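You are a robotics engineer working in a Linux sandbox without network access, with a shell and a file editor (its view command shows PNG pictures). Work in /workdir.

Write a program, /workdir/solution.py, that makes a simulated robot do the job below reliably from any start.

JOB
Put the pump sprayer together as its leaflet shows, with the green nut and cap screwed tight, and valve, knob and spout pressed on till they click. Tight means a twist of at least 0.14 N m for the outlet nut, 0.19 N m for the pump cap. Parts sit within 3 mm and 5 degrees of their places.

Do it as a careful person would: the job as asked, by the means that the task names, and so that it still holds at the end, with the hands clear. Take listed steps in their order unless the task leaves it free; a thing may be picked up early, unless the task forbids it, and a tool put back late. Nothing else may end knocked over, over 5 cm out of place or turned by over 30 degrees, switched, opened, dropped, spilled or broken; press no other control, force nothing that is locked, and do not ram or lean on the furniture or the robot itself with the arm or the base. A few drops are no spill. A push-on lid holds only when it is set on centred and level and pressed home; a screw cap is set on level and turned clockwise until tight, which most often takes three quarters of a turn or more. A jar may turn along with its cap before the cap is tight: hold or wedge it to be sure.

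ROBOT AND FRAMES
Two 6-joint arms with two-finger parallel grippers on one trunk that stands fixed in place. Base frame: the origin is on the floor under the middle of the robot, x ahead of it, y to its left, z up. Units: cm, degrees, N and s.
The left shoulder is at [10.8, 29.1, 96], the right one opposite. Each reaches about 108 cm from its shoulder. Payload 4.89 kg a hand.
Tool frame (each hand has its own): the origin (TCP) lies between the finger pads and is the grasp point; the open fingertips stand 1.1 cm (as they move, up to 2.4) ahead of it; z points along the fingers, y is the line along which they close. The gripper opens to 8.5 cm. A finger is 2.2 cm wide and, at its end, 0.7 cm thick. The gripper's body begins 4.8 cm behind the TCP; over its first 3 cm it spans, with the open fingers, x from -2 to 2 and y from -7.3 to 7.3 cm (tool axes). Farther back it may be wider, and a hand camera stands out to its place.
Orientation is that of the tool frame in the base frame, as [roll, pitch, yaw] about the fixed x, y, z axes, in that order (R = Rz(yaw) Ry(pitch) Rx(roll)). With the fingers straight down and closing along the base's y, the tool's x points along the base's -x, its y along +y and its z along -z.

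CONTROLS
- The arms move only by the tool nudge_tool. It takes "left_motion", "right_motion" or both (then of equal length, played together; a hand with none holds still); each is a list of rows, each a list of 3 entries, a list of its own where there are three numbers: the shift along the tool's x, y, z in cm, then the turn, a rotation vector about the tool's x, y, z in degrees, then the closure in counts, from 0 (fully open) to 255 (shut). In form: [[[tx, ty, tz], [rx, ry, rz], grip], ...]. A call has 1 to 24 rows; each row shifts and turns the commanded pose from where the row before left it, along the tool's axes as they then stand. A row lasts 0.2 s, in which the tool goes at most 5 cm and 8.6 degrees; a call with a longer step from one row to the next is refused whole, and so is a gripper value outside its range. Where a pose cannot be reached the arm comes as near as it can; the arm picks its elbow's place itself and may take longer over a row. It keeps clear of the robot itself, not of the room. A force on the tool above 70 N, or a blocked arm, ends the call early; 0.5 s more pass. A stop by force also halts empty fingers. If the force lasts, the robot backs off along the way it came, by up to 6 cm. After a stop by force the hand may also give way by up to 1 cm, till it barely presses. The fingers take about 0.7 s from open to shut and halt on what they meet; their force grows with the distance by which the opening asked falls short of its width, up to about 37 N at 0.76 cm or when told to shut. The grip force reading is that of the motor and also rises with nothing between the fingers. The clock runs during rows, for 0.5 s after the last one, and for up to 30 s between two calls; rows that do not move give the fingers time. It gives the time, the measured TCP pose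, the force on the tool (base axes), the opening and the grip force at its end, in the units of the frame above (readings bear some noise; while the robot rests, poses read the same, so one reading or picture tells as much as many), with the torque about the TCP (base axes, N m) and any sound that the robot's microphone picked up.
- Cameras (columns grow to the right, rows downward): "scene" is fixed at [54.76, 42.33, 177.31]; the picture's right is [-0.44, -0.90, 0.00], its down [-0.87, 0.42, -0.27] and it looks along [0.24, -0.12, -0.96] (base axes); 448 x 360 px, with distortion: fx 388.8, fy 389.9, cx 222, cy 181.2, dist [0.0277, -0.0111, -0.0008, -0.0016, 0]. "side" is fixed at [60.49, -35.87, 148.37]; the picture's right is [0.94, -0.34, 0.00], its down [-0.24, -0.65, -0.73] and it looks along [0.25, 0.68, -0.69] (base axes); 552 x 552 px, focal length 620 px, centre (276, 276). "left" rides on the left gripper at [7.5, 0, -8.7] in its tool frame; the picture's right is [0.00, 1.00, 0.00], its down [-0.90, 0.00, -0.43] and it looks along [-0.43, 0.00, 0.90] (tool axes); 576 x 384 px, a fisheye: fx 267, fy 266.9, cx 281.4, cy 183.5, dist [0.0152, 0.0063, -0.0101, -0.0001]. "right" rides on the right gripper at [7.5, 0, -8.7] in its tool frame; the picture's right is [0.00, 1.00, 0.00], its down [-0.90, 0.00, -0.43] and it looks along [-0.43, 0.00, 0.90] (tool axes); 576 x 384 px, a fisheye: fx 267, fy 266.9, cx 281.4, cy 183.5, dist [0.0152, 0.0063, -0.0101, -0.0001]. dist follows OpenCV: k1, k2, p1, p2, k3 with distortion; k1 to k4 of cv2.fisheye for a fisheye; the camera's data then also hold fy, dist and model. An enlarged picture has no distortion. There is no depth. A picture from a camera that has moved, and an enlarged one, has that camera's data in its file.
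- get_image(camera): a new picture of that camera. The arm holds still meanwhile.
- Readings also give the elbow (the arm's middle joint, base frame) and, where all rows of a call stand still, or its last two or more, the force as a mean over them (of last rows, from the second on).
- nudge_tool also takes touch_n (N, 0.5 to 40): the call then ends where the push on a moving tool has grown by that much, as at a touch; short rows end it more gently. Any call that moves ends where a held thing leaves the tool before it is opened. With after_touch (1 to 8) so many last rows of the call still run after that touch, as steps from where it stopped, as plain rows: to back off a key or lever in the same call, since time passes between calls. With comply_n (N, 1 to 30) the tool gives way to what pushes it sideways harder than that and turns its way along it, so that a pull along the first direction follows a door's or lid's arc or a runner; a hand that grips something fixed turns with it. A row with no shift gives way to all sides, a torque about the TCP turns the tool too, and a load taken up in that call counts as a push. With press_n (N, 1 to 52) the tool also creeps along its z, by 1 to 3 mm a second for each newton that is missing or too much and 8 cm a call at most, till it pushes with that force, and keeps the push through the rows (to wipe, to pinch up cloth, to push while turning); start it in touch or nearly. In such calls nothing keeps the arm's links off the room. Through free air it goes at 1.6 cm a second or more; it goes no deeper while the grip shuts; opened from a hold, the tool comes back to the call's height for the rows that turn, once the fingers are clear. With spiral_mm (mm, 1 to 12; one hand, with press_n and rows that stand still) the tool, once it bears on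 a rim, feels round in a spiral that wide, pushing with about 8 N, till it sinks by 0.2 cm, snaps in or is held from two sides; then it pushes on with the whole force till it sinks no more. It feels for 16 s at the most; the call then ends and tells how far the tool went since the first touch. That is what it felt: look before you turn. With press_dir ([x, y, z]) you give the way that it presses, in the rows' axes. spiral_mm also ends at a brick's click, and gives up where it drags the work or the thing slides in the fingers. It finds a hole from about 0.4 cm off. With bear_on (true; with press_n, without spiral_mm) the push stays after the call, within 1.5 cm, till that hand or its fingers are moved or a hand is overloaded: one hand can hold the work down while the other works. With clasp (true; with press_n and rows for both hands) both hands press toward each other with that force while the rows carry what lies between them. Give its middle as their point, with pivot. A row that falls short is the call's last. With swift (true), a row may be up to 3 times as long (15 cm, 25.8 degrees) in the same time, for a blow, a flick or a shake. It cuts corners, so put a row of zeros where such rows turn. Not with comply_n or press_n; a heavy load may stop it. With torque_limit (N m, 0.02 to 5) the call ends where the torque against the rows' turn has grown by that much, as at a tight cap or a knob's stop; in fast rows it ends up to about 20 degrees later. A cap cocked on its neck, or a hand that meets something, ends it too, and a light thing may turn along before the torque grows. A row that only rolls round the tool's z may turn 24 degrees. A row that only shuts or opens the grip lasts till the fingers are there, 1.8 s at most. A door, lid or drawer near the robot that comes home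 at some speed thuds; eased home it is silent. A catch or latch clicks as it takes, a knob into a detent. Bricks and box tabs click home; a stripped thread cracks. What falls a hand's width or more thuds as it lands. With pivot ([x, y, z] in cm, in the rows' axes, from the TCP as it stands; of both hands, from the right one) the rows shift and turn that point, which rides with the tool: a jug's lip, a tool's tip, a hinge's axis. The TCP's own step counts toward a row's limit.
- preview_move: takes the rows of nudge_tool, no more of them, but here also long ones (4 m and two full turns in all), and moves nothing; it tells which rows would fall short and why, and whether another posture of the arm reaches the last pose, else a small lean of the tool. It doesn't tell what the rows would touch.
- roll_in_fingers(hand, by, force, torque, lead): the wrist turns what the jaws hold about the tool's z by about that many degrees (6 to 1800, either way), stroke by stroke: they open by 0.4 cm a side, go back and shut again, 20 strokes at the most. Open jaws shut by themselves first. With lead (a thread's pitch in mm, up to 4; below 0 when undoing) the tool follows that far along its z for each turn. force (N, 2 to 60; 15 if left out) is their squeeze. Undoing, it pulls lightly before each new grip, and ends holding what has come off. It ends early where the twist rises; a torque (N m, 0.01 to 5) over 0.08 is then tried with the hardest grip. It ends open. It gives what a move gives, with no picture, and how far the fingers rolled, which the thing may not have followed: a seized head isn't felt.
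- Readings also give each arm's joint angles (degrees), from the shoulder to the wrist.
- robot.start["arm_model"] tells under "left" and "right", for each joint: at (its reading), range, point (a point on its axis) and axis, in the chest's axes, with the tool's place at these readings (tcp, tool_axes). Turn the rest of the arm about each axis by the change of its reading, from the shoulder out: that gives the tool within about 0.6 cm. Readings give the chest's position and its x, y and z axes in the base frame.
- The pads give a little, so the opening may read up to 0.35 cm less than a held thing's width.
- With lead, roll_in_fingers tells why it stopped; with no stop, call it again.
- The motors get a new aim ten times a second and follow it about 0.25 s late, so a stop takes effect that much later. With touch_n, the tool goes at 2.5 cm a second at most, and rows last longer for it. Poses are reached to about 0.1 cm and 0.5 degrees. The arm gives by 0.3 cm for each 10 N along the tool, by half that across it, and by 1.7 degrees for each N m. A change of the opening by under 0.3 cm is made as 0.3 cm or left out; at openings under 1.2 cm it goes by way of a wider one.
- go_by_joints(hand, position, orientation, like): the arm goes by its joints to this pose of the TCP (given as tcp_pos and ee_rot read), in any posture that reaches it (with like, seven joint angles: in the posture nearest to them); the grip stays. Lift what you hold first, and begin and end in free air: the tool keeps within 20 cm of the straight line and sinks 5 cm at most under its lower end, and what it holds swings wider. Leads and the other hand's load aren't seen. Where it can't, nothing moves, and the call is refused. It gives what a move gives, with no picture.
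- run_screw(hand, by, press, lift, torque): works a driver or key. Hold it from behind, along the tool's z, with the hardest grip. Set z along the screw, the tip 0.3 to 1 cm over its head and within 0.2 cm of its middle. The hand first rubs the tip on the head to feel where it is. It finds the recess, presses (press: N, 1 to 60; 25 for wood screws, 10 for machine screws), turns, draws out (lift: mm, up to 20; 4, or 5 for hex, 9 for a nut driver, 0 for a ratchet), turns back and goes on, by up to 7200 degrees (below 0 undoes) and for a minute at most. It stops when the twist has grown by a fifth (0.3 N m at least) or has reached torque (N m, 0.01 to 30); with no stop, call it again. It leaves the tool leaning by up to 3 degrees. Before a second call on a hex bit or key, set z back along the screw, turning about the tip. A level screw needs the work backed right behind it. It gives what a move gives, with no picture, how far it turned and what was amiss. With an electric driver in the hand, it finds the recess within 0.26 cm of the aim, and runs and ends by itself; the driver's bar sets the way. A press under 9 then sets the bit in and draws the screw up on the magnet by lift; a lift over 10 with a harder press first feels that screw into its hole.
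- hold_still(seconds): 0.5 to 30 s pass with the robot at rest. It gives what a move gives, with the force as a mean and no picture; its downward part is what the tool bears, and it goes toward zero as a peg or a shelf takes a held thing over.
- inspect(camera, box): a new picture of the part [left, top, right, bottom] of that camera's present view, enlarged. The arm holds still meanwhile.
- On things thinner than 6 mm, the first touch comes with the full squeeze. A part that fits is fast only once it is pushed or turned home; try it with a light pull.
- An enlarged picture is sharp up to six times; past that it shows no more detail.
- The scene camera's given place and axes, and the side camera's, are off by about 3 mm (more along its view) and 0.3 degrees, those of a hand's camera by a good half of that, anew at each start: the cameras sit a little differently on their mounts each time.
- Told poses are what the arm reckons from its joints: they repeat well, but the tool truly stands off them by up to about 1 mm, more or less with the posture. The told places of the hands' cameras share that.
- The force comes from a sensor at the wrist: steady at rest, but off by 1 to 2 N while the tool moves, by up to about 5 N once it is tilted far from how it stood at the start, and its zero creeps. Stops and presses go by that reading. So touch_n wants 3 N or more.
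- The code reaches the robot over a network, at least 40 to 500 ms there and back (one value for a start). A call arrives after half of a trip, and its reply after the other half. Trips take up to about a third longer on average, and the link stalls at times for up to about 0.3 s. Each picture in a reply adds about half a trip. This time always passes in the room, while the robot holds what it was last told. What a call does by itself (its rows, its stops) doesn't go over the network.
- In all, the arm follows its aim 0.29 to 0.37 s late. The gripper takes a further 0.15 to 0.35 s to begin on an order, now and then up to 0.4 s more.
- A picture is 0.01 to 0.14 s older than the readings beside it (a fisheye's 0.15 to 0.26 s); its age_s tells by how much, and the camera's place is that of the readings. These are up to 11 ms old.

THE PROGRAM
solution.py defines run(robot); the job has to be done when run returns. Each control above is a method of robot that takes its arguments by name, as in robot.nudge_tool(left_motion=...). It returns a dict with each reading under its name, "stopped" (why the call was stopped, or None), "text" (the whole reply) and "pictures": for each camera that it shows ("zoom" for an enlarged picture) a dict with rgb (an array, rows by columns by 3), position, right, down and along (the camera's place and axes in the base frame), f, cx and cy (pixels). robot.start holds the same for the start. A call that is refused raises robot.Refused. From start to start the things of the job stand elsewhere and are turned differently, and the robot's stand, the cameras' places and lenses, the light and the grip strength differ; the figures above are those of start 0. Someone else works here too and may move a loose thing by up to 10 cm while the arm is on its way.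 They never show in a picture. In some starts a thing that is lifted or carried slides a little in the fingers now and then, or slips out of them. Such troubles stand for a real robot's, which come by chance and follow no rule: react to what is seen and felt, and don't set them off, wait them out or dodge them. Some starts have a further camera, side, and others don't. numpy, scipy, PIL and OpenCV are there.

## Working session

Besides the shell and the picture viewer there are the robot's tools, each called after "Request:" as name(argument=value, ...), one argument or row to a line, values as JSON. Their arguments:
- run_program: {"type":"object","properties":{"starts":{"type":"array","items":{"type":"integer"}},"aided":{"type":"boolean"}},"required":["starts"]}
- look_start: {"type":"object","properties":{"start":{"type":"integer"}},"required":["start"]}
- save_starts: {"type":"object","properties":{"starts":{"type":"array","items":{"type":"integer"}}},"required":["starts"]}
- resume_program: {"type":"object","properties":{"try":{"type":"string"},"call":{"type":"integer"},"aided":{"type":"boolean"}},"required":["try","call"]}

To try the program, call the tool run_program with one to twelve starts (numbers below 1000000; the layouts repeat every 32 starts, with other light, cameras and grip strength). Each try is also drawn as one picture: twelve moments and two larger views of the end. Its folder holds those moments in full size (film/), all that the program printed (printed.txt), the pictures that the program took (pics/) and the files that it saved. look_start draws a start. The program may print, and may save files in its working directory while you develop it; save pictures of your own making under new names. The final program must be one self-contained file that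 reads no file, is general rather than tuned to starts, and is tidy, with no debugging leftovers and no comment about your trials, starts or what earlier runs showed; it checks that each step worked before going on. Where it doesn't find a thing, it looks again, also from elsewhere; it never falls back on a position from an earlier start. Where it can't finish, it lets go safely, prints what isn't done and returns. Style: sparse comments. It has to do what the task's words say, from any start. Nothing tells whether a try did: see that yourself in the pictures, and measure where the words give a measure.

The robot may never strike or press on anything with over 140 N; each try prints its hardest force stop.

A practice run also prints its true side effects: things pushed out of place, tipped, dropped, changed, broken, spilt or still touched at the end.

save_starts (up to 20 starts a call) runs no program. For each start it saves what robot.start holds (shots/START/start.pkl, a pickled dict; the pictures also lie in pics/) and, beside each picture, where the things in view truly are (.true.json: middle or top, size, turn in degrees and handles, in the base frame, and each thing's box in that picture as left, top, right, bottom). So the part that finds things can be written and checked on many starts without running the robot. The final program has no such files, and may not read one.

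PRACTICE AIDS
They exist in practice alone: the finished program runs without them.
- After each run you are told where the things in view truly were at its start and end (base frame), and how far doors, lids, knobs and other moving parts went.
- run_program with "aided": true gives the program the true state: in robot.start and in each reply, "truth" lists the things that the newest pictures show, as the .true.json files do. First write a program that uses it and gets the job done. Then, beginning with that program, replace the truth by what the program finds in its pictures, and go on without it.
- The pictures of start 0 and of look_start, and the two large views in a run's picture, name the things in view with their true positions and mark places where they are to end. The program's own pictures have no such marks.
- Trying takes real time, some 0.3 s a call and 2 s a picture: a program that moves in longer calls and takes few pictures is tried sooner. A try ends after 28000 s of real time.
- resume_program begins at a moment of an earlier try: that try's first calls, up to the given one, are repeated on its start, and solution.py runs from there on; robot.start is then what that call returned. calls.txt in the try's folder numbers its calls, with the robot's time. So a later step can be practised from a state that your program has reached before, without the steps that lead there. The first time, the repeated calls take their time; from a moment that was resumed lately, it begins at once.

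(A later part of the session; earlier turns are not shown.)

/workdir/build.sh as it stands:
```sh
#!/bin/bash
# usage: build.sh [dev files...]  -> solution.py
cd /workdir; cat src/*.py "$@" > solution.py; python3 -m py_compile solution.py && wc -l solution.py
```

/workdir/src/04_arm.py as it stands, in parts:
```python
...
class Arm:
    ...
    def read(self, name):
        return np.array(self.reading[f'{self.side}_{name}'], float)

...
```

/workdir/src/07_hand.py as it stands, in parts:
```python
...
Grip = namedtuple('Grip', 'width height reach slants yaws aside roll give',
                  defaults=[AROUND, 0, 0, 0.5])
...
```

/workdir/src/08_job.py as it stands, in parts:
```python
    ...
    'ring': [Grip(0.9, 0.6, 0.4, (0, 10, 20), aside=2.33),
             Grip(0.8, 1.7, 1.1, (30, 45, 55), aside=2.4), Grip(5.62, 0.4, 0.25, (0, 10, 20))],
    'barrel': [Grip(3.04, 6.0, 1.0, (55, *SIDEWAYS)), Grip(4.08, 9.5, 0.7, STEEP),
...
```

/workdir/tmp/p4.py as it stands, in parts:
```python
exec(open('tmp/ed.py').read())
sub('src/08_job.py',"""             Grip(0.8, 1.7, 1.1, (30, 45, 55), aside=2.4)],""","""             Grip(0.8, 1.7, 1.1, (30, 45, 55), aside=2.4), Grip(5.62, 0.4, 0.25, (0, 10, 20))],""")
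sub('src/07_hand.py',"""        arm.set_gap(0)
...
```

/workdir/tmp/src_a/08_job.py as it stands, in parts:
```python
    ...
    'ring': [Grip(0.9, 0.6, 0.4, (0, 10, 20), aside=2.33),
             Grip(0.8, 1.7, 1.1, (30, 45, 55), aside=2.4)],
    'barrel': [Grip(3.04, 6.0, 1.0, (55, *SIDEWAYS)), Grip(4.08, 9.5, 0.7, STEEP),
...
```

```bash
cd /workdir && python3 - <<'E'
import re
p='src/08_job.py'; s=open(p).read()
s=s.replace("""             Grip(0.8, 1.7, 1.1, (30, 45, 55), aside=2.4), Grip(5.62, 0.4, 0.25, (0, 10, 20))],""","""             Grip(0.8, 1.7, 1.1, (30, 45, 55), aside=2.4)],""")
open(p,'w').write(s)
E
cat src/09_steps.py src/07_hand.py
```

```text
# ---------------------------------------------------------------- the steps

# Heights over the tank's foot of a part's foot: where it meets what takes it, where the
# hand lets it go, and where it ends.
Place = namedtuple('Place', 'axis mouth loose home')
PLACES = {
    'tube': Place(OUTLET, 12.0, 1.9, 1.2),
    'nut': Place(OUTLET, 13.0, 11.35, 10.72),
    'valve': Place(VALVE_BOSS, 12.0, 10.95, 10.8),
    'ring': Place(HOME, 13.0, 12.85, 10.4),
    'barrel': Place(HOME, 13.0, 4.8, 3.95),
    'plunger': Place(HOME, 13.9, 5.2, 4.8),
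    'cap': Place(HOME, 18.5, 12.05, 11.25),
    'knob': Place(HOME, 18.5, 17.2, 17.1),
    'spout': Place(OUTLET @ turn(Z, 180), 14.7, 13.5, 13.4),
}
# The twists at which a part is snug and tight. To run it down, and to tighten it: the height
# of the fingertips on it, and the push that keeps the tank from turning along.
Thread = namedtuple('Thread', 'pitch snug tight grasps pushes')
THREADS = {'nut': Thread(0.32, 0.11, 0.14, (2.5, 2.5), (22, 28)),
           'cap': Thread(0.35, 0.125, 0.19, (2.5, 1.75), (12, 16))}
# the opening of the fingertips that press on a part's top; they spare the spout's button
PRESS_GAPS = {'valve': 0.0, 'knob': 0.0, 'spout': 1.3}


def on_tank(name, height):
    return PLACES[name].axis @ shift(0, 0, height)


class Job(Bench):
    """Mounts one part after another."""

    def mount(self, name):
        scene, arm, place = self.scene, self.hand.arm, PLACES[name]
        arm.clicked, self.hand.misses, self.cleared = False, [], []
        for attempt in range(9):
            self.is_retry = attempt > 0
            try:
                if name not in scene.riders('tank') and not self.fell_in(name):
                    self.bring(name)
                if name in THREADS:
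                    self.screw(name)
                elif name in PRESS_GAPS and not arm.clicked:
                    self.push_home(name)
                return self.verify(name, place.home, is_fast=name in THREADS or arm.clicked)
            except (Trouble, self.robot.Refused) as trouble:
                if attempt == 8:
                    raise
                print(f'{name}: {trouble}; trying again')
                self.leave_in_place(name)
                self.free_hand()

    def leave_in_place(self, name):
        """Lets go of a part that is well on its way in: the tank could hang on it."""
        hand, place = self.hand, PLACES[name]
        foot = apply(inv(self.scene.poses['tank'] @ place.axis), hand.foot)
        if hand.held == name and norm(foot[:2]) < 0.5 and foot[2] < (place.loose + place.mouth) / 2:
            with suppress(Trouble):
                hand.let_go()
            self.scene.lose(name, hand.foot)

    def fell_in(self, name):
        """Whether a part that was lost over the tank has come down in its place."""
        scene, place = self.scene, PLACES[name]
        if name in scene.poses or norm(scene.whereabouts(name) - scene.poses['tank'][:3, 3]) > 9:
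            return False
        try:
            self.verify(name, place.loose if name in THREADS else place.home)
        except Trouble:
            return False
        return True

    def bring(self, name):
        """Sets a part in its place, and presses it on if it is one that clicks."""
        hand, arm, place = self.hand, self.hand.arm, PLACES[name]
        goals = Goals('tank', on_tank(name, place.loose)[None], np.zeros(1))
        self.fetch(name, goals)
        arm.clicked = False
        self.insert(goals, place.mouth - place.loose)
        if name == 'spout':
            self.aim_nozzle()
        for force in (14, 21, 27):
            if name in PRESS_GAPS and not arm.clicked:
                arm.press(force)
        arm.ease()
        hand.let_go()
        self.scene.seat(name, 'tank', on_tank(name, place.loose if name in THREADS else place.home))

    def aim_nozzle(self):
        hand, scene = self.hand, self.scene
        for _ in range(3):
            view = hand.view_of('spout', 'tank')
            is_seen = hand.see_hold(view, (0, -5, 5, -10, 10, -16, 16))
            if not is_seen or not self.sight('tank', view):
                return
            goal = scene.poses['tank'] @ PLACES['spout'].axis
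            error = rotation_between(scene.poses['spout'], goal)[2]
            if abs(error) < 1.2:
                return
            hand.check(hand.arm.slide(turn(Z, error, hand.foot) @ hand.arm.aim))

    def stroke(self, name, tips, gap, opening):
        """The start and length of the longest free turn about a part, fingertips at that height."""
        hand = self.hand
        point = (self.scene.poses['tank'] @ on_tank(name, tips + fingertip(gap)))[:3, 3]
        upright = frame(point, -Z, X)
        tools = np.array([hand.arm.rolled(upright, roll) for roll in range(-150, 151, 5)])
        shut, opened = (hand.room(tools, width, (name,)) > 0 for width in (gap, opening))
        effort = hand.effort(tools)
        strokes = [(j - i - effort[i], i, j)
                   for i, j in itertools.combinations(np.flatnonzero(opened), 2) if shut[i:j].all()]
        if not strokes:
            raise Trouble(f'there is no room for the fingers at the {name}')
        _, i, j = max(strokes)
        return tools[i], 5 * (j - i)

    def come_over(self, name, tips, gap, opening):
        """Brings the hand 2 cm over the start of a stroke; gives that start and the length."""
        hand, scene = self.hand, self.scene
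        hand.arm.set_gap(opening)
        for _ in range(5):
            tank = scene.poses['tank']
            tool, span = self.stroke(name, tips, gap, opening)
            hand.travel(shift(0, 0, 2) @ tool)
            if not self.sight('tank'):
                self.find('tank')
            elif near(scene.poses['tank'], tank, 0.8, 8):
                tool = scene.poses['tank'] @ inv(tank) @ tool
                hand.check(hand.arm.slide(shift(0, 0, 2) @ tool))
                return tool, span
        raise Trouble('the tank cannot be made out')

    def screw(self, name):
        """Runs a part down its thread stroke by stroke, and tightens it."""
        hand, arm, thread = self.hand, self.hand.arm, THREADS[name]
        width, is_snug, more = MOUNTING_GRIPS[name][0].width, False, 0
        for _ in range(20):
            foot = self.scene.seats[name][1][2, 3]
            tool, span = self.come_over(name, foot + thread.grasps[is_snug], width, width + 0.7)
            hand.check(arm.slide(tool, 0.45, touch_n=5))
            zero = arm.read('torque')[2]
            arm.set_gap(0)
            if abs(arm.gap - width + 0.1) > 0.5:
                hand.let_go(width)
                self.verify(name, foot)
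                continue
            height = arm.pose[2, 3]
            if is_snug:
                went, torque = self.tighten(thread, min(span, 40), zero, thread.pushes[1] + more)
            else:
                went, torque = self.run_down(thread, span, zero)
            has_slid = arm.pose[2, 3] < height - 0.3
            arm.ease()
            arm.set_gap(width + 0.7)
            hand.check(arm.lift(2))
            foot = max(PLACES[name].home, foot - thread.pitch * went / 360)
            self.scene.seat(name, 'tank', on_tank(name, foot))
            if torque > (1.15 if more else 1.35) * thread.tight:
                return
            if is_snug and torque > thread.snug:
                more = np.clip(more + (-2.5 if has_slid else 4), -4, 16)
            is_snug = int(torque >= thread.snug)
        raise Trouble(f'the {name} does not get tight')

    def run_down(self, thread, span, zero):
        arm, went = self.hand.arm, 0
        arm.press(thread.pushes[0])
        while went < span - 4:
            limit = max(0.03, thread.snug - arm.read('torque')[2] + zero)
            step, stopped = arm.wind(min(33, span - went), thread.pushes[0], torque_limit=limit)
            went += step
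            if stopped or arm.read('torque')[2] - zero > thread.snug - 0.02:
                return went, thread.snug
        return went, 0.0

    def tighten(self, thread, span, zero, push):
        """Turns by small steps till the twist is ample or rises no more; gives turn and twist."""
        arm, torques = self.hand.arm, [0.0, 0.0]
        arm.press(push)
        while 5 * (len(torques) - 1) <= span and torques[-1] < thread.tight + 0.1:
            arm.wind(5, push)
            torques.append(arm.read('torque')[2] - zero)
            if 1.35 * thread.tight < max(torques) < max(torques[:-2]) + 0.015:
                break
        return 5 * (len(torques) - 2), max(torques)

    def push_home(self, name):
        """Presses on a part's top with the fingertips till it clicks."""
        arm, gap = self.hand.arm, PRESS_GAPS[name]
        top = PLACES[name].loose + SHAPES[name].corners[:, 2].max()
        self.come_over(name, top + 0.3, gap, gap)
        arm.lift(-3.2, 0.45, touch_n=4)
        for force in (25, 35, 45):
            if not arm.clicked:
                arm.press(force)
        arm.ease()
        self.hand.check(arm.lift(STAND_OFF))
        if not arm.clicked:
            self.verify(name, PLACES[name].loose)
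            raise Trouble(f'the {name} does not click')

    def verify(self, name, height, is_fast=False):
        """Makes sure that a part is seen in its place; if not, a loose one counts as lost."""
        hand, scene = self.hand, self.scene
        play, least = 0.2 if name == 'ring' else 0.04, 0.3 if is_fast else 0.58
        for roll in (None, 0, -100, 100):
            scene.seats.pop(name, None)
            scene.put(name, scene.poses['tank'] @ on_tank(name, height))
            if roll is not None:
                with suppress(NoWay):
                    hand.travel(hand.viewpoint(scene.whereabouts(name) + 15 * Z, (11, 16), roll))
            view = hand.view_of('tank', name)
            is_seen = self.sight('tank', view)
            scene.seat(name, 'tank', on_tank(name, height))
            if not is_seen:
                if roll is not None:
                    self.find('tank')
                continue
            scene.screen(view, name)
            seat, slack = scene.poses[name], (play, play, 0.2, 1, 1, 5)
            fit = best_of(refine([view], SHAPES[name], seat @ turn(Z, yaw), slack, reach=0.2 + play)
                          for yaw in ((0, -6, 6) if name == 'spout' else (0,)))
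            if fit.score > least and near(fit.pose, seat, 0.26 + play, 5):
                return
        if not is_fast:
            scene.lose(name, scene.middle(name))
        raise Trouble(f'the {name} is not seen in its place')

    def stand_clear(self):
        if self.hand:
            self.free_hand()
            self.hand.travel(self.hand.arm.tuck())


def run(robot):
    job, left = Job(robot), list(PARTS)
    try:
        job.prepare()
        while left:
            job.mount(left[0])
            print(f'The {left.pop(0)} is in place.')
    except Exception as trouble:
        print(f'Not mounted: {", ".join(left)}. The reason: {trouble}.')
    try:
        job.stand_clear()
    except Exception as trouble:
        print(f'The hand may not be clear: {trouble}.')


# ---------------------------------------------------------------- handling

# The fingers aim at the point of the part's axis at that height and reach past it. The hand
# leans from the axis by one of the slants and is turned about it by one of the yaws. It may
# stand aside to pinch a wall, be rolled to take the part by its ends, and give way to the table.
AROUND = range(0, 360, 5)
Grip = namedtuple('Grip', 'width height reach slants yaws aside roll give',
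                  defaults=[AROUND, 0, 0, 0.5])
Plan = namedtuple('Plan', 'cost tool width')
# Poses for a part in the frame of a thing, with the cost of going on from each.
Goals = namedtuple('Goals', 'base poses costs')
NO_PLAN = Plan(np.inf, None, 0)
STAND_OFF, LEEWAY = 6.0, 1.0
# costs for a grip that turns the part as it may, for hardly any room, and for none at all
CLUMSY, CRAMPED, HOPELESS = 9.0, 20.0, 100.0
FACES = {'tank': circle(6.3, 10.4), 'rest': circle(3.3, 0)}


@functools.lru_cache(None)
def spins(yaws):
    return np.array([turn(Z, yaw) for yaw in yaws])


def pinches(grip, slant, part):
    """The poses of the tool for a grip, as far as they point down and stay off the table."""
    tip = fingertip(grip.width)
    tools = (part @ spins(grip.yaws) @ shift(0, 0, grip.height) @ turn(Y, 180 + slant)
             @ turn(Z, grip.roll) @ shift(0, grip.aside, grip.reach - tip))
    tools = tools[workable(tools)]
    side = grip.width / 2 + 1.2
    ends = apply_each(tools, np.array([(x, y, tip) for x in (-1.1, 1.1) for y in (-side, side)]))
    back = np.maximum(TABLE_Z + 0.15 - ends[..., 2].min(1), 0) / -tools[:, 2, 2]
    tools[:, :3, 3] -= tools[:, :3, 2] * back[:, None]
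    return tools[back < grip.give]


def grasps(name, part, grips):
    """Sets of tool poses that hold a part alike, each with the grip's width and a cost."""
    if name != 'spout' and angle(part[:3, 2], Z) % 170 > 20:
        part = frame(part[:3, 3], part[:3, 2], Z)
    for rank, grip in enumerate(grips):
        for slant in sorted({*grip.slants, *np.negative(grip.slants)}, key=abs):
            for yaws in zip(grip.yaws) if name == 'spout' else [grip.yaws]:
                tools = pinches(grip._replace(yaws=yaws), slant, part)
                yield tools, grip.width, rank + end_on(name, slant)


def clamps(name, part):
    """As grasps, but however the part lies: at its middle, toward an end, or at the ring's top."""
    shape = SHAPES[name]
    skin, yaws = apply(part, shape.skin(0.4)), range(0, 180, 6)
    points = apply(part, shape.middle + np.outer((0, -3, 3) if shape.extent > 5 else 0, Z))
    if name == 'ring':
        points = [max(apply(part, circle(2.48, 0.4)), key=lambda point: point[2])]
        skin, yaws = skin[norm(skin - points[0], axis=1) < 1], [round(heading(part[:3, 2])) + 90]
    for point, yaw in itertools.product(points, yaws):
        across, between = level(yaw + 90), skin[np.abs((skin - point) @ level(yaw)) < 1.5] - point
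        low, high = np.percentile(between @ across, (0, 100))
        if high - low + LEEWAY < FULL_GAP:
            grip = Grip(high - low, 0, 0.6, range(-55, 56, 5), (yaw, yaw + 180), give=1.7)
            centre = shift(point + across * (low + high) / 2)
            tools = np.concatenate([pinches(grip, slant, centre) for slant in grip.slants])
            yield tools, grip.width, CLUMSY + grip.width / 4 + norm(point - points[0]) / 3


def workable(tools):
    return (tools[:, 2, 2] < -0.53) & (np.abs(tools[:, 2, 1]) < 0.3)


def awkward(tools):
    lean = angle(tools[:, :3, 2], -Z) / 45
    return (lean + lean ** 2) / 2 + 4 * np.abs(tools[:, 2, 1])


def end_on(name, slant):
    """A cost for a grip in which the camera looks along the part, which hides its foot."""
    if SHAPES[name].extent > 5:
        return 4 * ramp(abs(slant - 36), 32, 16)
    return ramp(abs((slant - 28 + 90) % 180 - 90), 30, 10)


class Hand:
    """The working arm with its camera: it plans its ways, looks, picks up and sets down."""

    def __init__(self, robot, arm, scene):
        self.arm, self.scene, self.camera = arm, scene, HandCamera(robot, arm)
        self.held, self.hold, self.width = None, HOME, 0.0
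        self.misses = []

    @property
    def foot(self):
        return (self.arm.pose @ self.hold)[:3, 3]

    def room(self, tools, gap, skip=()):
        """For each pose of the tool, the clearance of fingers, hand and arm beyond a margin."""
        fingers, palm = (apply_each(tools, points) for points in hand_points(round(gap, 1)))
        free = self.scene.clearance
        room = np.min([free(fingers, skip=(*skip, 'table')).min(1) - 0.1,
                       free(palm, skip=skip).min(1) - 0.5,
                       free(*self.arm.balls(tools), skip=skip).min(1) - 0.8], axis=0)
        return np.where(fingers[..., 2].min(1) > TABLE_Z + 0.06, room, -1.0)

    def cheapest(self, tools, gap, name, extra=0.0, rise=2.0, back=STAND_OFF, bound=np.inf):
        """The best of these poses to work at, coming along the fingers or from above."""
        best = Plan(bound, None, gap)
        if not len(tools):
            return NO_PLAN
        stages = np.array([tools, tools @ shift(0, 0, -back), shift(0, 0, rise) @ tools])
        costs = self.arm.strain(stages).reshape(3, -1).mean(0) + self.effort(tools) + extra
        for batch in np.split(np.argsort(costs), range(12, len(tools), 40)):
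            room = np.full(len(batch), 4.0)
            for stage in stages:
                able = (costs[batch] < best.cost) & (room > -0.3)
                if able.any():
                    room[able] = np.minimum(room[able], self.room(stage[batch[able]], gap, (name,)))
            total = costs[batch] + 2 * ramp(room, 2, 0) ** 2 + CRAMPED * (room < 0) * (1 - room)
            total[room <= -0.3] = np.inf
            if total.min() < best.cost:
                best = Plan(total.min(), tools[batch[total.argmin()]], gap)
        return NO_PLAN if best.tool is None else best

    def effort(self, tools):
        """A small cost for being far from the present pose."""
        rolls = self.arm.posture(tools).roll - self.arm.posture(self.arm.aim).roll
        return (norm(tools[:, :3, 3] - self.arm.aim[:3, 3], axis=1) / 100 + np.abs(rolls) / 300
                + angle(tools[:, :3, 2], self.arm.aim[:3, 2]) / 200)

    def shortfall(self, path):
        """How much a way lacks clearance, less near its ends, or nears the edge with a part."""
        poses = np.array([self.arm.aim, *through([self.arm.aim, *path], 2.3)])
        if not np.isfinite(self.arm.strain(poses[1:])).all():
            return np.inf
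        room = self.room(poses, self.arm.gap, (self.held,))
        tips, risk = poses[:, :3, 3], 0.0
        if self.held:
            load = apply_each(poses @ self.hold, SHAPES[self.held].skin(1.0))
            room = np.minimum(room, self.scene.clearance(load, skip=(self.held,)).min(1))
            inside = self.scene.inside(load.mean(1))
            risk = 0.5 * ramp(min(inside[0], inside[-1], 7) - inside.min(), 1, 15)
        asked = np.minimum(room[0] + 0.15 * norm(tips - tips[0], axis=1),
                           room[-1] + 0.15 * norm(tips - tips[-1], axis=1))
        return max((np.minimum(asked - 0.05, 1.6) - room).max(), 0) + risk

    def low_ways(self, goal):
        """Ways that stay near the height of their start, and rise only close to the goal."""
        start = self.arm.aim
        poses = self.arm.glide(start, goal)
        left = norm((np.array(poses) - goal)[:, :2, 3], axis=1)
        low, high = start[2, 3], goal[2, 3]
        profiles = itertools.product((0, 3, 7), (9, 13, 18), (0, 2.5))
        for rise, within, over in sorted(profiles, key=sum):
            if low + rise < high - 3 and within < left[0]:
                heights = np.interp(left, (within - 4, within), (high + over, low + rise))
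                raised = [shift(0, 0, z - pose[2, 3]) @ pose for pose, z in zip(poses, heights)]
                yield through([start, shift(0, 0, rise) @ start, *raised, goal])

    def ways(self, goal):
        """Ways to a pose, best first: low with a part in the hand, else over all things."""
        arm, start = self.arm, self.arm.aim
        ends = np.array([Z * fingertip(0)])
        if self.held:
            ends = np.vstack([ends, apply(self.hold, SHAPES[self.held].corners)])
            yield from self.low_ways(goal)
        if self.held or distance(start, goal) < 7:
            yield arm.glide(start, goal)
        below = max(-(ends @ pose[2, :3]).min() for pose in (start, goal))
        low = max(start[2, 3], goal[2, 3])
        safe = max(low, self.scene.highest(skip=(self.held,)) + below + 2)
        over = sorted(itertools.product(safe + np.array([0, 4, 9, 15]), (0, 7, 16, 28)), key=sum)
        under = list(itertools.product(np.arange(low, safe, 4), (0, 7)))
        for top, back in under + over if self.held else over + under[::-1]:
            a, b = (arm.drawn_in(pose, top, back) for pose in (start, goal))
            yield straight(start, a) + arm.glide(a, b) + straight(b, goal)
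        yield arm.glide(start, goal)

    def travel(self, goal):
        least, best = np.inf, None
        for path in self.ways(goal):
            lack = self.shortfall(path)
            if lack < least:
                least, best = lack, path
            if not lack:
                break
        if least > 1.0:
            raise NoWay('there is no clear way')
        self.check(self.arm.follow(best))

    def check(self, stopped=None):
        if stopped:
            self.arm.settle()
        name = self.held
        if name and (self.arm.gap < 0.3 or 'left the tool' in str(stopped)):
            self.held = None
            self.scene.lose(name, self.arm.pose[:3, 3])
            raise Trouble(f'the {name} left the fingers')
        if name:
            self.scene.put(name, self.arm.pose @ self.hold)
        if name and abs(self.arm.gap - self.width) > 0.4:
            self.width = self.arm.gap
            raise Trouble(f'the {name} slid in the fingers')
        if stopped:
            raise Trouble(f'the arm was stopped: {stopped}')

    def viewpoint(self, target, aways, roll=None, sights=(), skip=None):
        """The best pose to see a point that far ahead of the fingers, unlike earlier sights."""
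        leans = [turn(level(azimuth), lean) for lean in (0, 12, 25, 40, 55)
                 for azimuth in range(0, 360, 30 if lean else 360)]
        tools = [shift(target) @ lean @ turn(Y, 180) @ shift(0, 0, -away)
                 for lean in leans for away in aways]
        tools = np.array([self.arm.rolled(tool, r) for tool in tools
                          for r in (range(-120, 121, 40) if roll is None else [roll])])
        eyes, things = (tools @ CAMERA)[:, :3, 3], self.scene.shape(skip=('table', self.held, skip))
        hidden = [things.crossed(target + offset, eyes) for offset in (3 * Z, *circle(1.5, 0.5, 3))]
        extra = (angle(tools[:, :3, 2], -Z) / 25 + norm(eyes - target, axis=1) / 20
                 + np.dot((2, 1, 1, 1), hidden)
                 + sum(5 * ramp(angle(eyes - target, sight), 55, 0) for sight in sights))
        best = self.cheapest(tools, self.arm.gap, self.held, extra, 0, 0)
        if best.cost > CRAMPED:
            raise NoWay('there is no place to look from')
        return best.tool

    def views_around(self, name, point, radius):
        """Views of a part at that point from three sides."""
        views = []
        for _ in range(3):
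            sights = [view.eye - point for view in views]
            with suppress(NoWay):
                self.travel(self.viewpoint(point, (11, 18), None, sights, name))
            views.append(self.camera.view(point + np.vstack([circle(radius, 0), radius * Z / 2])))
        return views

    def view_of(self, *names):
        points = np.vstack([apply(self.scene.poses[name], FACES.get(name, SHAPES[name].corners))
                            for name in names])
        return self.camera.view(np.vstack([points + side for side in (X, -X, Y, -Y)]))

    def calibrate(self):
        """Looks at the tank from several sides, to learn how the camera sits on the hand."""
        scene, sightings = self.scene, []
        self.arm.set_gap(FULL_GAP)
        for roll, away in ((0, 16), (-95, 9), (0, 8), (95, 9)):
            with suppress(NoWay):
                self.travel(self.viewpoint(apply(scene.poses['tank'], (0, 0, 11)), [away], roll))
            if not sightings:
                view = self.camera.view(scene.poses['tank'][:3, 3] + circle(30, 0))
                view.things = scene.shape(skip=('table',))
                self.camera.white = self.camera.white * scene.balance(view)
            view = self.camera.view(apply(scene.poses['tank'], circle(7.3, 10.4)))
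            scene.screen(view, 'tank')
            guesses = [scene.poses['tank'] @ turn(Z, yaw) for yaw in (-6, -3, 0, 3, 6)]
            fit = locate([view], SHAPES['tank'], guesses, 2.0, (1, 1, 0.5, 0.6, 0.6, 5))
            if fit.score < 0.5:
                raise Trouble('the tank is not where it was')
            sightings.append((view, fit.pose))
        tank, miss = self.camera.calibrate(sightings, scene.poses['tank'])
        if miss > 2.5:
            raise Trouble('the views of the tank disagree')
        scene.correct('tank', tank)

    def best_put(self, name, goals, hold, width, rise=2.0, bound=np.inf):
        """The best pose of the tool that brings a part, so held, to one of the goals."""
        yaws = spins((0,) if name == 'spout' else AROUND)
        poses = self.scene.poses[goals.base] @ goals.poses[:, None] @ yaws
        tools = (poses @ inv(hold)).reshape(-1, 4, 4)
        able = workable(tools)
        extra = np.repeat(goals.costs, len(yaws))[able] + awkward(tools[able])
        return self.cheapest(tools[able], width + LEEWAY, name, extra, rise, bound=bound)

    def shunned(self, tools):
        """A cost for poses like those from which a part was missed before."""
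        return sum(3 * (np.abs(tools - miss)[:, :3].max(1) < (0.35, 0.35, 0.35, 1.0)).all(1)
                   for miss in self.misses)

    def plan(self, name, part, choices, goals=None, rise=2.0):
        """The best of the choices to take a part, so that it can go on to one of the goals."""
        best = NO_PLAN
        for tools, width, cost in choices:
            extra = cost + awkward(tools) + self.shunned(tools)
            cost, tool, _ = self.cheapest(tools, width + LEEWAY, name, extra, rise, bound=best.cost)
            if goals and tool is not None:
                hold = inv(tool) @ part
                cost += self.best_put(name, goals, hold, width, bound=best.cost - cost).cost
            if cost < best.cost:
                best = Plan(cost, tool, width)
        return best

    def take(self, name, plan, rise, is_exact):
        arm = self.arm
        self.misses.append(plan.tool)
        arm.set_gap(plan.width + LEEWAY)
        self.check(arm.slide(plan.tool @ shift(0, 0, -3.5)))
        if arm.slide(plan.tool, 0.5, touch_n=5):
            arm.settle()
            if distance(arm.pose, plan.tool) > (0.25 if is_exact else 0.9):
                raise Trouble(f'the fingers met something on their way to the {name}')
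            arm.slide(arm.pose @ shift(0, 0, -0.1))
        arm.set_gap(0)
        if arm.gap < 0.35 or is_exact and not -0.45 < arm.gap - plan.width < 0.16:
            self.let_go(max(plan.width, arm.gap))
            raise Trouble(f'the {name} was missed')
        self.misses.pop()
        self.held, self.width = name, arm.gap
        self.scene.seats.pop(name, None)
        self.hold = inv(arm.pose) @ self.scene.poses[name]
        self.hold[1, 3] = (inv(plan.tool) @ self.scene.poses[name])[1, 3]
        self.check(arm.lift(rise))

    def let_go(self, width=None, back=STAND_OFF):
        arm = self.arm
        if self.held:
            self.scene.put(self.held, arm.pose @ self.hold)
        self.held = None
        arm.set_gap((width or self.width) + LEEWAY)
        self.check(arm.slide(arm.aim @ shift(0, 0, -back), 2.0))

    def see_hold(self, view, yaws=(0,)):
        """Measures how the part sits in the fingers, if it can; small slips are likelier."""
        self.check()
        tool, shape, best = self.arm.pose, SHAPES[self.held], NO_FIT
        view.things = Shape()
        pads = (0, 0, fingertip(self.width) - 0.7)
        wobble = 3 if self.held in ('ring', 'spout') else 0.7
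        slack = (0.3, 0.1, 0.15, wobble, 8, wobble)
        stages = ((0, -1.5, 1.5, -3, 3), 0.22, 0), (range(-30, 31, 3), 1.8, 0.15)
        for slips, spread, doubt in stages:
            guesses = [tool @ turn(Y, slip, pads) @ self.hold @ turn(Z, yaw)
                       for slip in slips for yaw in yaws]
            fit = locate([view], shape, guesses, spread, slack, tool[:3, :3], keep_height=False)
            if fit.score - doubt > best.score:
                best = fit
            if best.score > 0.7:
                break
        is_seen = best.score > (0.45 if self.held == 'spout' else 0.35)
        if is_seen:
            self.hold = inv(tool) @ best.pose
        self.scene.put(self.held, tool @ self.hold)
        return is_seen

    def centre_over(self, point):
        """Shifts the hand till the foot of the held part is at that point."""
        arm = self.arm
        for _ in range(3):
            miss = point - self.foot
            if norm(miss[:2]) < 0.07 and abs(miss[2]) < 0.2:
                break
            self.check(arm.slide(shift(miss) @ arm.aim, 1.5))
            arm.settle()

    def lower(self, depth):
        """Goes straight down by that much, or till it touches; gives the foot's height."""
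        self.arm.lift(-depth, 0.45, touch_n=4)
        self.check()
        return self.foot[2]

    def load(self):
        self.arm.settle()
        return -self.arm.read('force')[2]

    def has_caught(self, load):
        """Lifts the held part a little; if what is under it comes along, it sets both down."""
        self.check(self.arm.lift(0.3))
        if self.load() < load + 1.4:
            return False
        self.lower(1.6)
        return True
```

```bash
cd /workdir && cat src/01_base.py src/02_shapes.py
```

```text
"""Puts the pump sprayer together in the order of its leaflet.

Things are found by fitting their known shapes to pictures: roughly from the scene
camera, finely from the working hand's camera, which is first calibrated on the tank.
Lengths are in cm, angles in degrees, and poses are 4 x 4 matrices in the base frame.
"""
import functools
import itertools
from collections import namedtuple
from contextlib import suppress

import cv2
import numpy as np
from scipy.ndimage import gaussian_filter1d, map_coordinates
from scipy.optimize import least_squares
from scipy.spatial.transform import Rotation

TABLE_Z = 72.0
X, Y, Z = np.eye(3)
HOME = np.eye(4)
inv = np.linalg.inv
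norm = np.linalg.norm


class Trouble(Exception):
    """A step went wrong, and may be tried again."""


class NoWay(Trouble):
    """The hand can't get to a place."""


class Lost(Exception):
    """The job can't go on."""


# ---------------------------------------------------------------- geometry

def unit(v):
    v = np.asarray(v, float)
    return v / np.maximum(norm(v, axis=-1, keepdims=True), 1e-12)


def pose_of(position, rotation=np.eye(3)):
    pose = np.eye(4)
    pose[:3, :3], pose[:3, 3] = rotation, position
    return pose


def shift(x, y=None, z=None):
    return pose_of(x if y is None else (x, y, z))


def turn(axis, degrees, about=(0, 0, 0)):
    rotation = cv2.Rodrigues(unit(axis) * np.radians(degrees))[0]
    return pose_of(about - rotation @ np.asarray(about, float), rotation)


def twist(move):
    """The pose for a shift and a rotation vector in degrees."""
    return pose_of(move[:3], cv2.Rodrigues(np.radians(move[3:]))[0])


def frame(position, z, x):
    z = unit(z)
    x = unit(x - z * np.dot(x, z))
    return pose_of(position, np.column_stack([x, np.cross(z, x), z]))


def standing(x, y, yaw=0.0, z=TABLE_Z):
    return shift(x, y, z) @ turn(Z, yaw)


def apply(pose, points):
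    return np.asarray(points, float) @ pose[:3, :3].T + pose[:3, 3]


def apply_each(poses, points):
    return points @ poses[:, :3, :3].transpose(0, 2, 1) + poses[:, None, :3, 3]


def angle(u, v):
    return np.degrees(np.arccos(np.clip(np.sum(unit(u) * unit(v), axis=-1), -1, 1)))


def wrap(degrees):
    return (degrees + 180) % 360 - 180


def heading(v):
    return np.degrees(np.arctan2(v[1], v[0]))


def level(degrees):
    return np.array([np.cos(np.radians(degrees)), np.sin(np.radians(degrees)), 0.0])


def rotation_between(a, b):
    """The rotation vector from pose a to pose b, in a's axes."""
    return Rotation.from_matrix(a[:3, :3].T @ b[:3, :3]).as_rotvec(degrees=True)


def distance(a, b):
    return norm(a[:3, 3] - b[:3, 3])


def near(a, b, length, degrees):
    return distance(a, b) < length and norm(rotation_between(a, b)) < degrees


def straight(a, b, step=4.5):
    """Evenly spaced poses on the straight way from a to b, without a itself."""
    way, spin = b[:3, 3] - a[:3, 3], rotation_between(a, b)
    count = int(max(norm(way) / step, norm(spin) / 8.3)) + 1
    return [shift(way * s) @ a @ twist(np.r_[0, 0, 0, spin * s])
            for s in np.arange(1, count + 1) / count]


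def through(poses, step=4.5):
    return [pose for a, b in zip(poses, poses[1:]) for pose in straight(a, b, step)]


def ramp(value, low, high):
    return np.clip((value - low) / (high - low), 0, 1)


# ---------------------------------------------------------------- shapes

def circle(radius, z, count=48):
    a = np.arange(count) * 2 * np.pi / count
    return np.stack([radius * np.cos(a), radius * np.sin(a), np.full(count, z)], 1)


class Shape:
    """Convex hulls and rims that show in pictures; boxes and rods that are in the way.

    Each hull and rim has a cue: a colour, 'dark' or 'light' against its
    surroundings, or 'edge' for any contrast.
    """

    def __init__(self):
        self.hulls, self.rims, self.solids, self.members = [], [], [], []

    def lathe(self, cue, *profile, at=HOME):
        for (r0, z0), (r1, z1) in zip(profile, profile[1:]):
            if z1 > z0:
                self.hulls.append((cue, apply(at, np.vstack([circle(r0, z0), circle(r1, z1)]))))
                self.rod(max(r0, r1), z0, z1, at)
        return self

    def rod(self, radius, z0, z1, at=HOME):
        half = np.array([radius, radius, (z1 - z0) / 2])
        self.solids.append((True, at @ shift(0, 0, (z0 + z1) / 2), half))
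        return self

    def box(self, cue, xs, ys, zs, at=HOME):
        corners = np.array(list(itertools.product(xs, ys, zs)), float)
        if cue:
            self.hulls.append((cue, apply(at, corners)))
        self.solids.append((False, at @ shift(corners.mean(0)), np.ptp(corners, axis=0) / 2))
        return self

    def rim(self, cue, radius, z, at=HOME):
        self.rims.append((cue, apply(at, circle(radius, z)), at[:3, 2]))
        return self

    def add(self, other, at=HOME):
        self.members.append((other, at))
        self.hulls += [(cue, apply(at, points)) for cue, points in other.hulls]
        self.rims += [(cue, apply(at, points), at[:3, :3] @ up) for cue, points, up in other.rims]
        self.solids += [(is_rod, at @ pose, half) for is_rod, pose, half in other.solids]
        return self

    @property
    def corners(self):
        return np.vstack([points for _, points in self.hulls])

    @property
    def middle(self):
        corners = self.corners
        return (corners.min(0) + corners.max(0)) / 2

    @property
    def extent(self):
        return norm(self.corners - self.middle, axis=1).max()

    def lowest(self, pose):
        return apply(pose, self.corners)[:, 2].min()

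    def coloured(self, cue):
        """The corners of the hulls with that cue, or else all corners."""
        return np.vstack([points for own, points in self.hulls if own == cue] or [self.corners])

    def skin(self, spacing):
        """Points all over the solids."""
        points = []
        for is_rod, pose, half in self.solids:
            lines = [np.linspace(-h, h, int(np.ceil(2 * h / spacing)) + 1) for h in half]
            grid = np.array(list(itertools.product(*lines)))
            grid = grid[(np.abs(grid) > half - 1e-6).any(1)]
            if is_rod:
                grid[:, :2] = unit(grid[:, :2]) * np.abs(grid[:, :2]).max(1, keepdims=True)
            points.append(apply(pose, grid))
        return np.vstack(points)

    def gap(self, points):
        """The signed distance from each point to the nearest solid."""
        flat = np.reshape(points, (-1, 3))
        best = np.full(len(flat), 99.0)
        for is_rod, pose, half in self.solids:
            x, y, z = np.abs(pose[:3, :3].T @ (flat - pose[:3, 3]).T)
            if is_rod:
                out = np.array([np.sqrt(x * x + y * y) - half[0], z - half[2]])
            else:
                out = np.array([x, y, z]) - half[:, None]
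            outside = np.sqrt((np.maximum(out, 0) ** 2).sum(0))
            best = np.minimum(best, outside + np.minimum(out.max(0), 0))
        return best.reshape(np.shape(points)[:-1])

    def in_sight(self, eye, points, grow):
        """The solids that come near the bundle of sight lines to these points."""
        if len(self.solids) < 4 or not len(points):
            return self.solids
        offsets = np.array([pose[:3, 3] for _, pose, _ in self.solids]) - eye
        halves = np.array([half for *_, half in self.solids])
        sizes = norm(halves + grow, axis=1) / norm(offsets, axis=1)
        axis = points.mean(0) - eye
        apart = angle(offsets, axis) - angle(points - eye, axis).max()
        is_near = (sizes > 1) | (np.sin(np.radians(np.minimum(apart, 90))) < sizes)
        return itertools.compress(self.solids, is_near)

    def crossed(self, eye, points, grow=0.0, until=1.0):
        """Whether the sight line to each point meets a solid before that share of its length."""
        hit = np.zeros(len(points), bool)
        for is_rod, pose, half in self.in_sight(eye, points, grow):
            start = (eye - pose[:3, 3]) @ pose[:3, :3]
            way = (points - eye) @ pose[:3, :3] + 1e-9
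            size = half + grow
            ends = np.sort([(-size - start) / way, (size - start) / way], axis=0)
            first, last = ends[0].max(1), ends[1].min(1)
            if is_rod:
                a, b = (way[:, :2] ** 2).sum(1), way[:, :2] @ start[:2]
                root = b * b - a * (start[:2] @ start[:2] - size[0] ** 2)
                spread = np.sqrt(np.maximum(root, 0))
                first = np.maximum(first, (-b - spread) / a)
                last = np.minimum(last, (-b + spread) / a)
            hit |= (first < last) & (first < until) & (last > 0)
        return hit


def ring_shape():
    shape = Shape()
    section = (2.81, 0), (2.81, 0.8), (2.28, 0.8), (2.16, 0.65), (2.16, 0.15), (2.28, 0)
    loops = [circle(r, z, 24) for r, z in section]
    for i in range(24):
        shape.hulls.append(('orange', np.vstack([loop[[i - 1, i]] for loop in loops])))
    for i in range(12):
        shape.box(None, (2.15, 2.8), (-0.66, 0.66), (0, 0.8), turn(Z, 30 * i))
    return shape


def tank_shape():
    shape = Shape().lathe('light', (5.9, 0), (6.2, 0.3), (6.2, 9.3), (5.6, 10.4))
    shape.rim('edge', 5.6, 10.4)
    shape.lathe('light', (2.05, 10.4), (2.05, 13.0)).rim('light', 2.05, 13.0)
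    shape.rim('dark', 1.6, 12.9)
    for boss in (OUTLET, VALVE_BOSS):
        shape.lathe('light', (0.9, 10.4), (0.9, 12.0), at=boss).rim('light', 0.9, 12.0, boss)
        shape.rim('dark', 0.5, 11.9, boss)
    bends = np.array([(5.5, 0, 8.1), (9.4, 0, 8.1), (11.0, 0, 6.6), (11.0, 0, 3.7), (9.4, 0, 2.2),
                      (5.5, 0, 2.2)])
    for a, b in zip(bends, bends[1:]):
        shape.lathe('light', (1.15, -0.4), (1.15, norm(b - a) + 0.4), at=frame(a, b - a, Y))
    return shape


def block_shape():
    shape = Shape().box('wood', (-3.2, 3.2), (-9.75, 9.75), (0, 7.5))
    for hole, radius in ((TUBE_HOLE, 0.55), (PLUNGER_HOLE, 1.27), (BARREL_HOLE, 1.65)):
        shape.rim('dark', radius, 7.5, hole)
    return shape


def leaflet_shape():
    lean = turn(Y, 27.5)
    shape = Shape().box('light', (0, 0.2), (-21, 21), (0, 29.6), lean)
    return shape.box(None, (0, 5), (-21, 21), (3, 28), lean).box(None, (0, 19), (-21, 21), (0, 1))


def table_shape():
    """The wall stands along the table's left edge, and a cluttered bench on its right."""
    shape = Shape().box(None, (-33.5, 33.5), (-34, 34), (-4, 0))
    shape.hulls.append(('edge', np.array([[x, y, 0.0] for x in (-33.5, 33.5) for y in (-34, 34)])))
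    shape.box(None, (-200, 200), (34.6, 60), (-72, 200))
    shape.box(None, (-25, 60), (-130, -35), (-72, 1)).box(None, (0, 60), (-130, -40), (0, 12))
    return shape.box(None, (-27, 60), (-130, -48), (0, 28))


TABLE_HALF = (33.5, 34.0)
OUTLET, VALVE_BOSS = shift(-4.6, 0, 0), shift(0, -4.6, 0)
TUBE_HOLE, PLUNGER_HOLE, BARREL_HOLE = shift(0, -6.25, 0), shift(0, 0.2, 0), shift(0, 6.9, 0)
NOZZLE = shift(0, 0, 2.73) @ turn(Y, 76)

SHAPES = {
    'table': table_shape(),
    'leaflet': leaflet_shape(),
    'block': block_shape(),
    'tank': tank_shape(),
    'rest': Shape().lathe('wood', (2.79, 0), (2.79, 0.57), (1.2, 0.57), (1.2, 2.4))
                   .rim('edge', 1.2, 2.4).rim('dark', 0.51, 2.3),
    'tube': Shape().lathe('blue', (0.24, 0), (0.39, 0.25), (0.39, 1.6), (0.3, 1.8), (0.3, 10.0),
                          (0.43, 10.3), (0.43, 10.8), (0.85, 10.8), (0.85, 11.7), (0.75, 11.8)),
    'nut': Shape().lathe('green', (1.45, 0), (1.45, 2.35), (1.23, 2.35), (1.23, 3.96))
                  .rim('edge', 0.55, 3.96),
    'valve': Shape().lathe('red', (1.25, 0), (1.25, 1.8), (0.6, 1.8), (0.6, 2.57), (0.95, 2.57),
                           (0.95, 3.05), (0.81, 3.2)),
    'ring': ring_shape(),
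    'barrel': Shape().lathe('edge', (1.2, 0), (1.52, 0.4), (1.52, 9.0), (2.04, 9.0), (2.04, 9.9))
                     .rim('edge', 2.04, 9.9).rim('dark', 1.2, 9.8),
    'plunger': Shape().lathe('dark', (0.85, 0), (1.15, 0.35), (1.15, 1.6), (0.9, 1.85))
                      .lathe('edge', (0.6, 1.85), (0.6, 13.4), (0.44, 13.7))
                      .rim('edge', 0.44, 13.7),
    'cap': Shape().lathe('green', (2.59, 0), (2.59, 3.1))
                  .rim('edge', 2.59, 3.1).rim('edge', 0.65, 3.05)
                  .rim('edge', 2.59, 0, turn(X, 180)).rim('dark', 2.17, 0, turn(X, 180)),
    'knob': Shape().lathe('yellow', (1.38, 0), (1.38, 1.76), (2.09, 1.76), (2.09, 2.57),
                          (1.4, 3.0)),
    'spout': Shape().lathe('dark', (0.26, 0), (0.45, 0.36), (0.45, 1.4), (1.04, 1.4), (1.04, 3.56),
                           (0.93, 3.73))
                    .lathe('green', (0.58, 3.73), (0.58, 4.0))
                    .lathe('dark', (0.44, 0.6), (0.44, 2.4), at=NOZZLE)
                    .lathe('brass', (0.6, 2.4), (0.6, 3.27), (0.29, 3.77), at=NOZZLE),
}
```

```bash
cd /workdir && ./build.sh && python3 dev/lint.py 100 v; cp solution.py tmp/solution_069.py; cp -r src tmp/src_069
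```

```text
2338 solution.py
0 long lines of 2338
```

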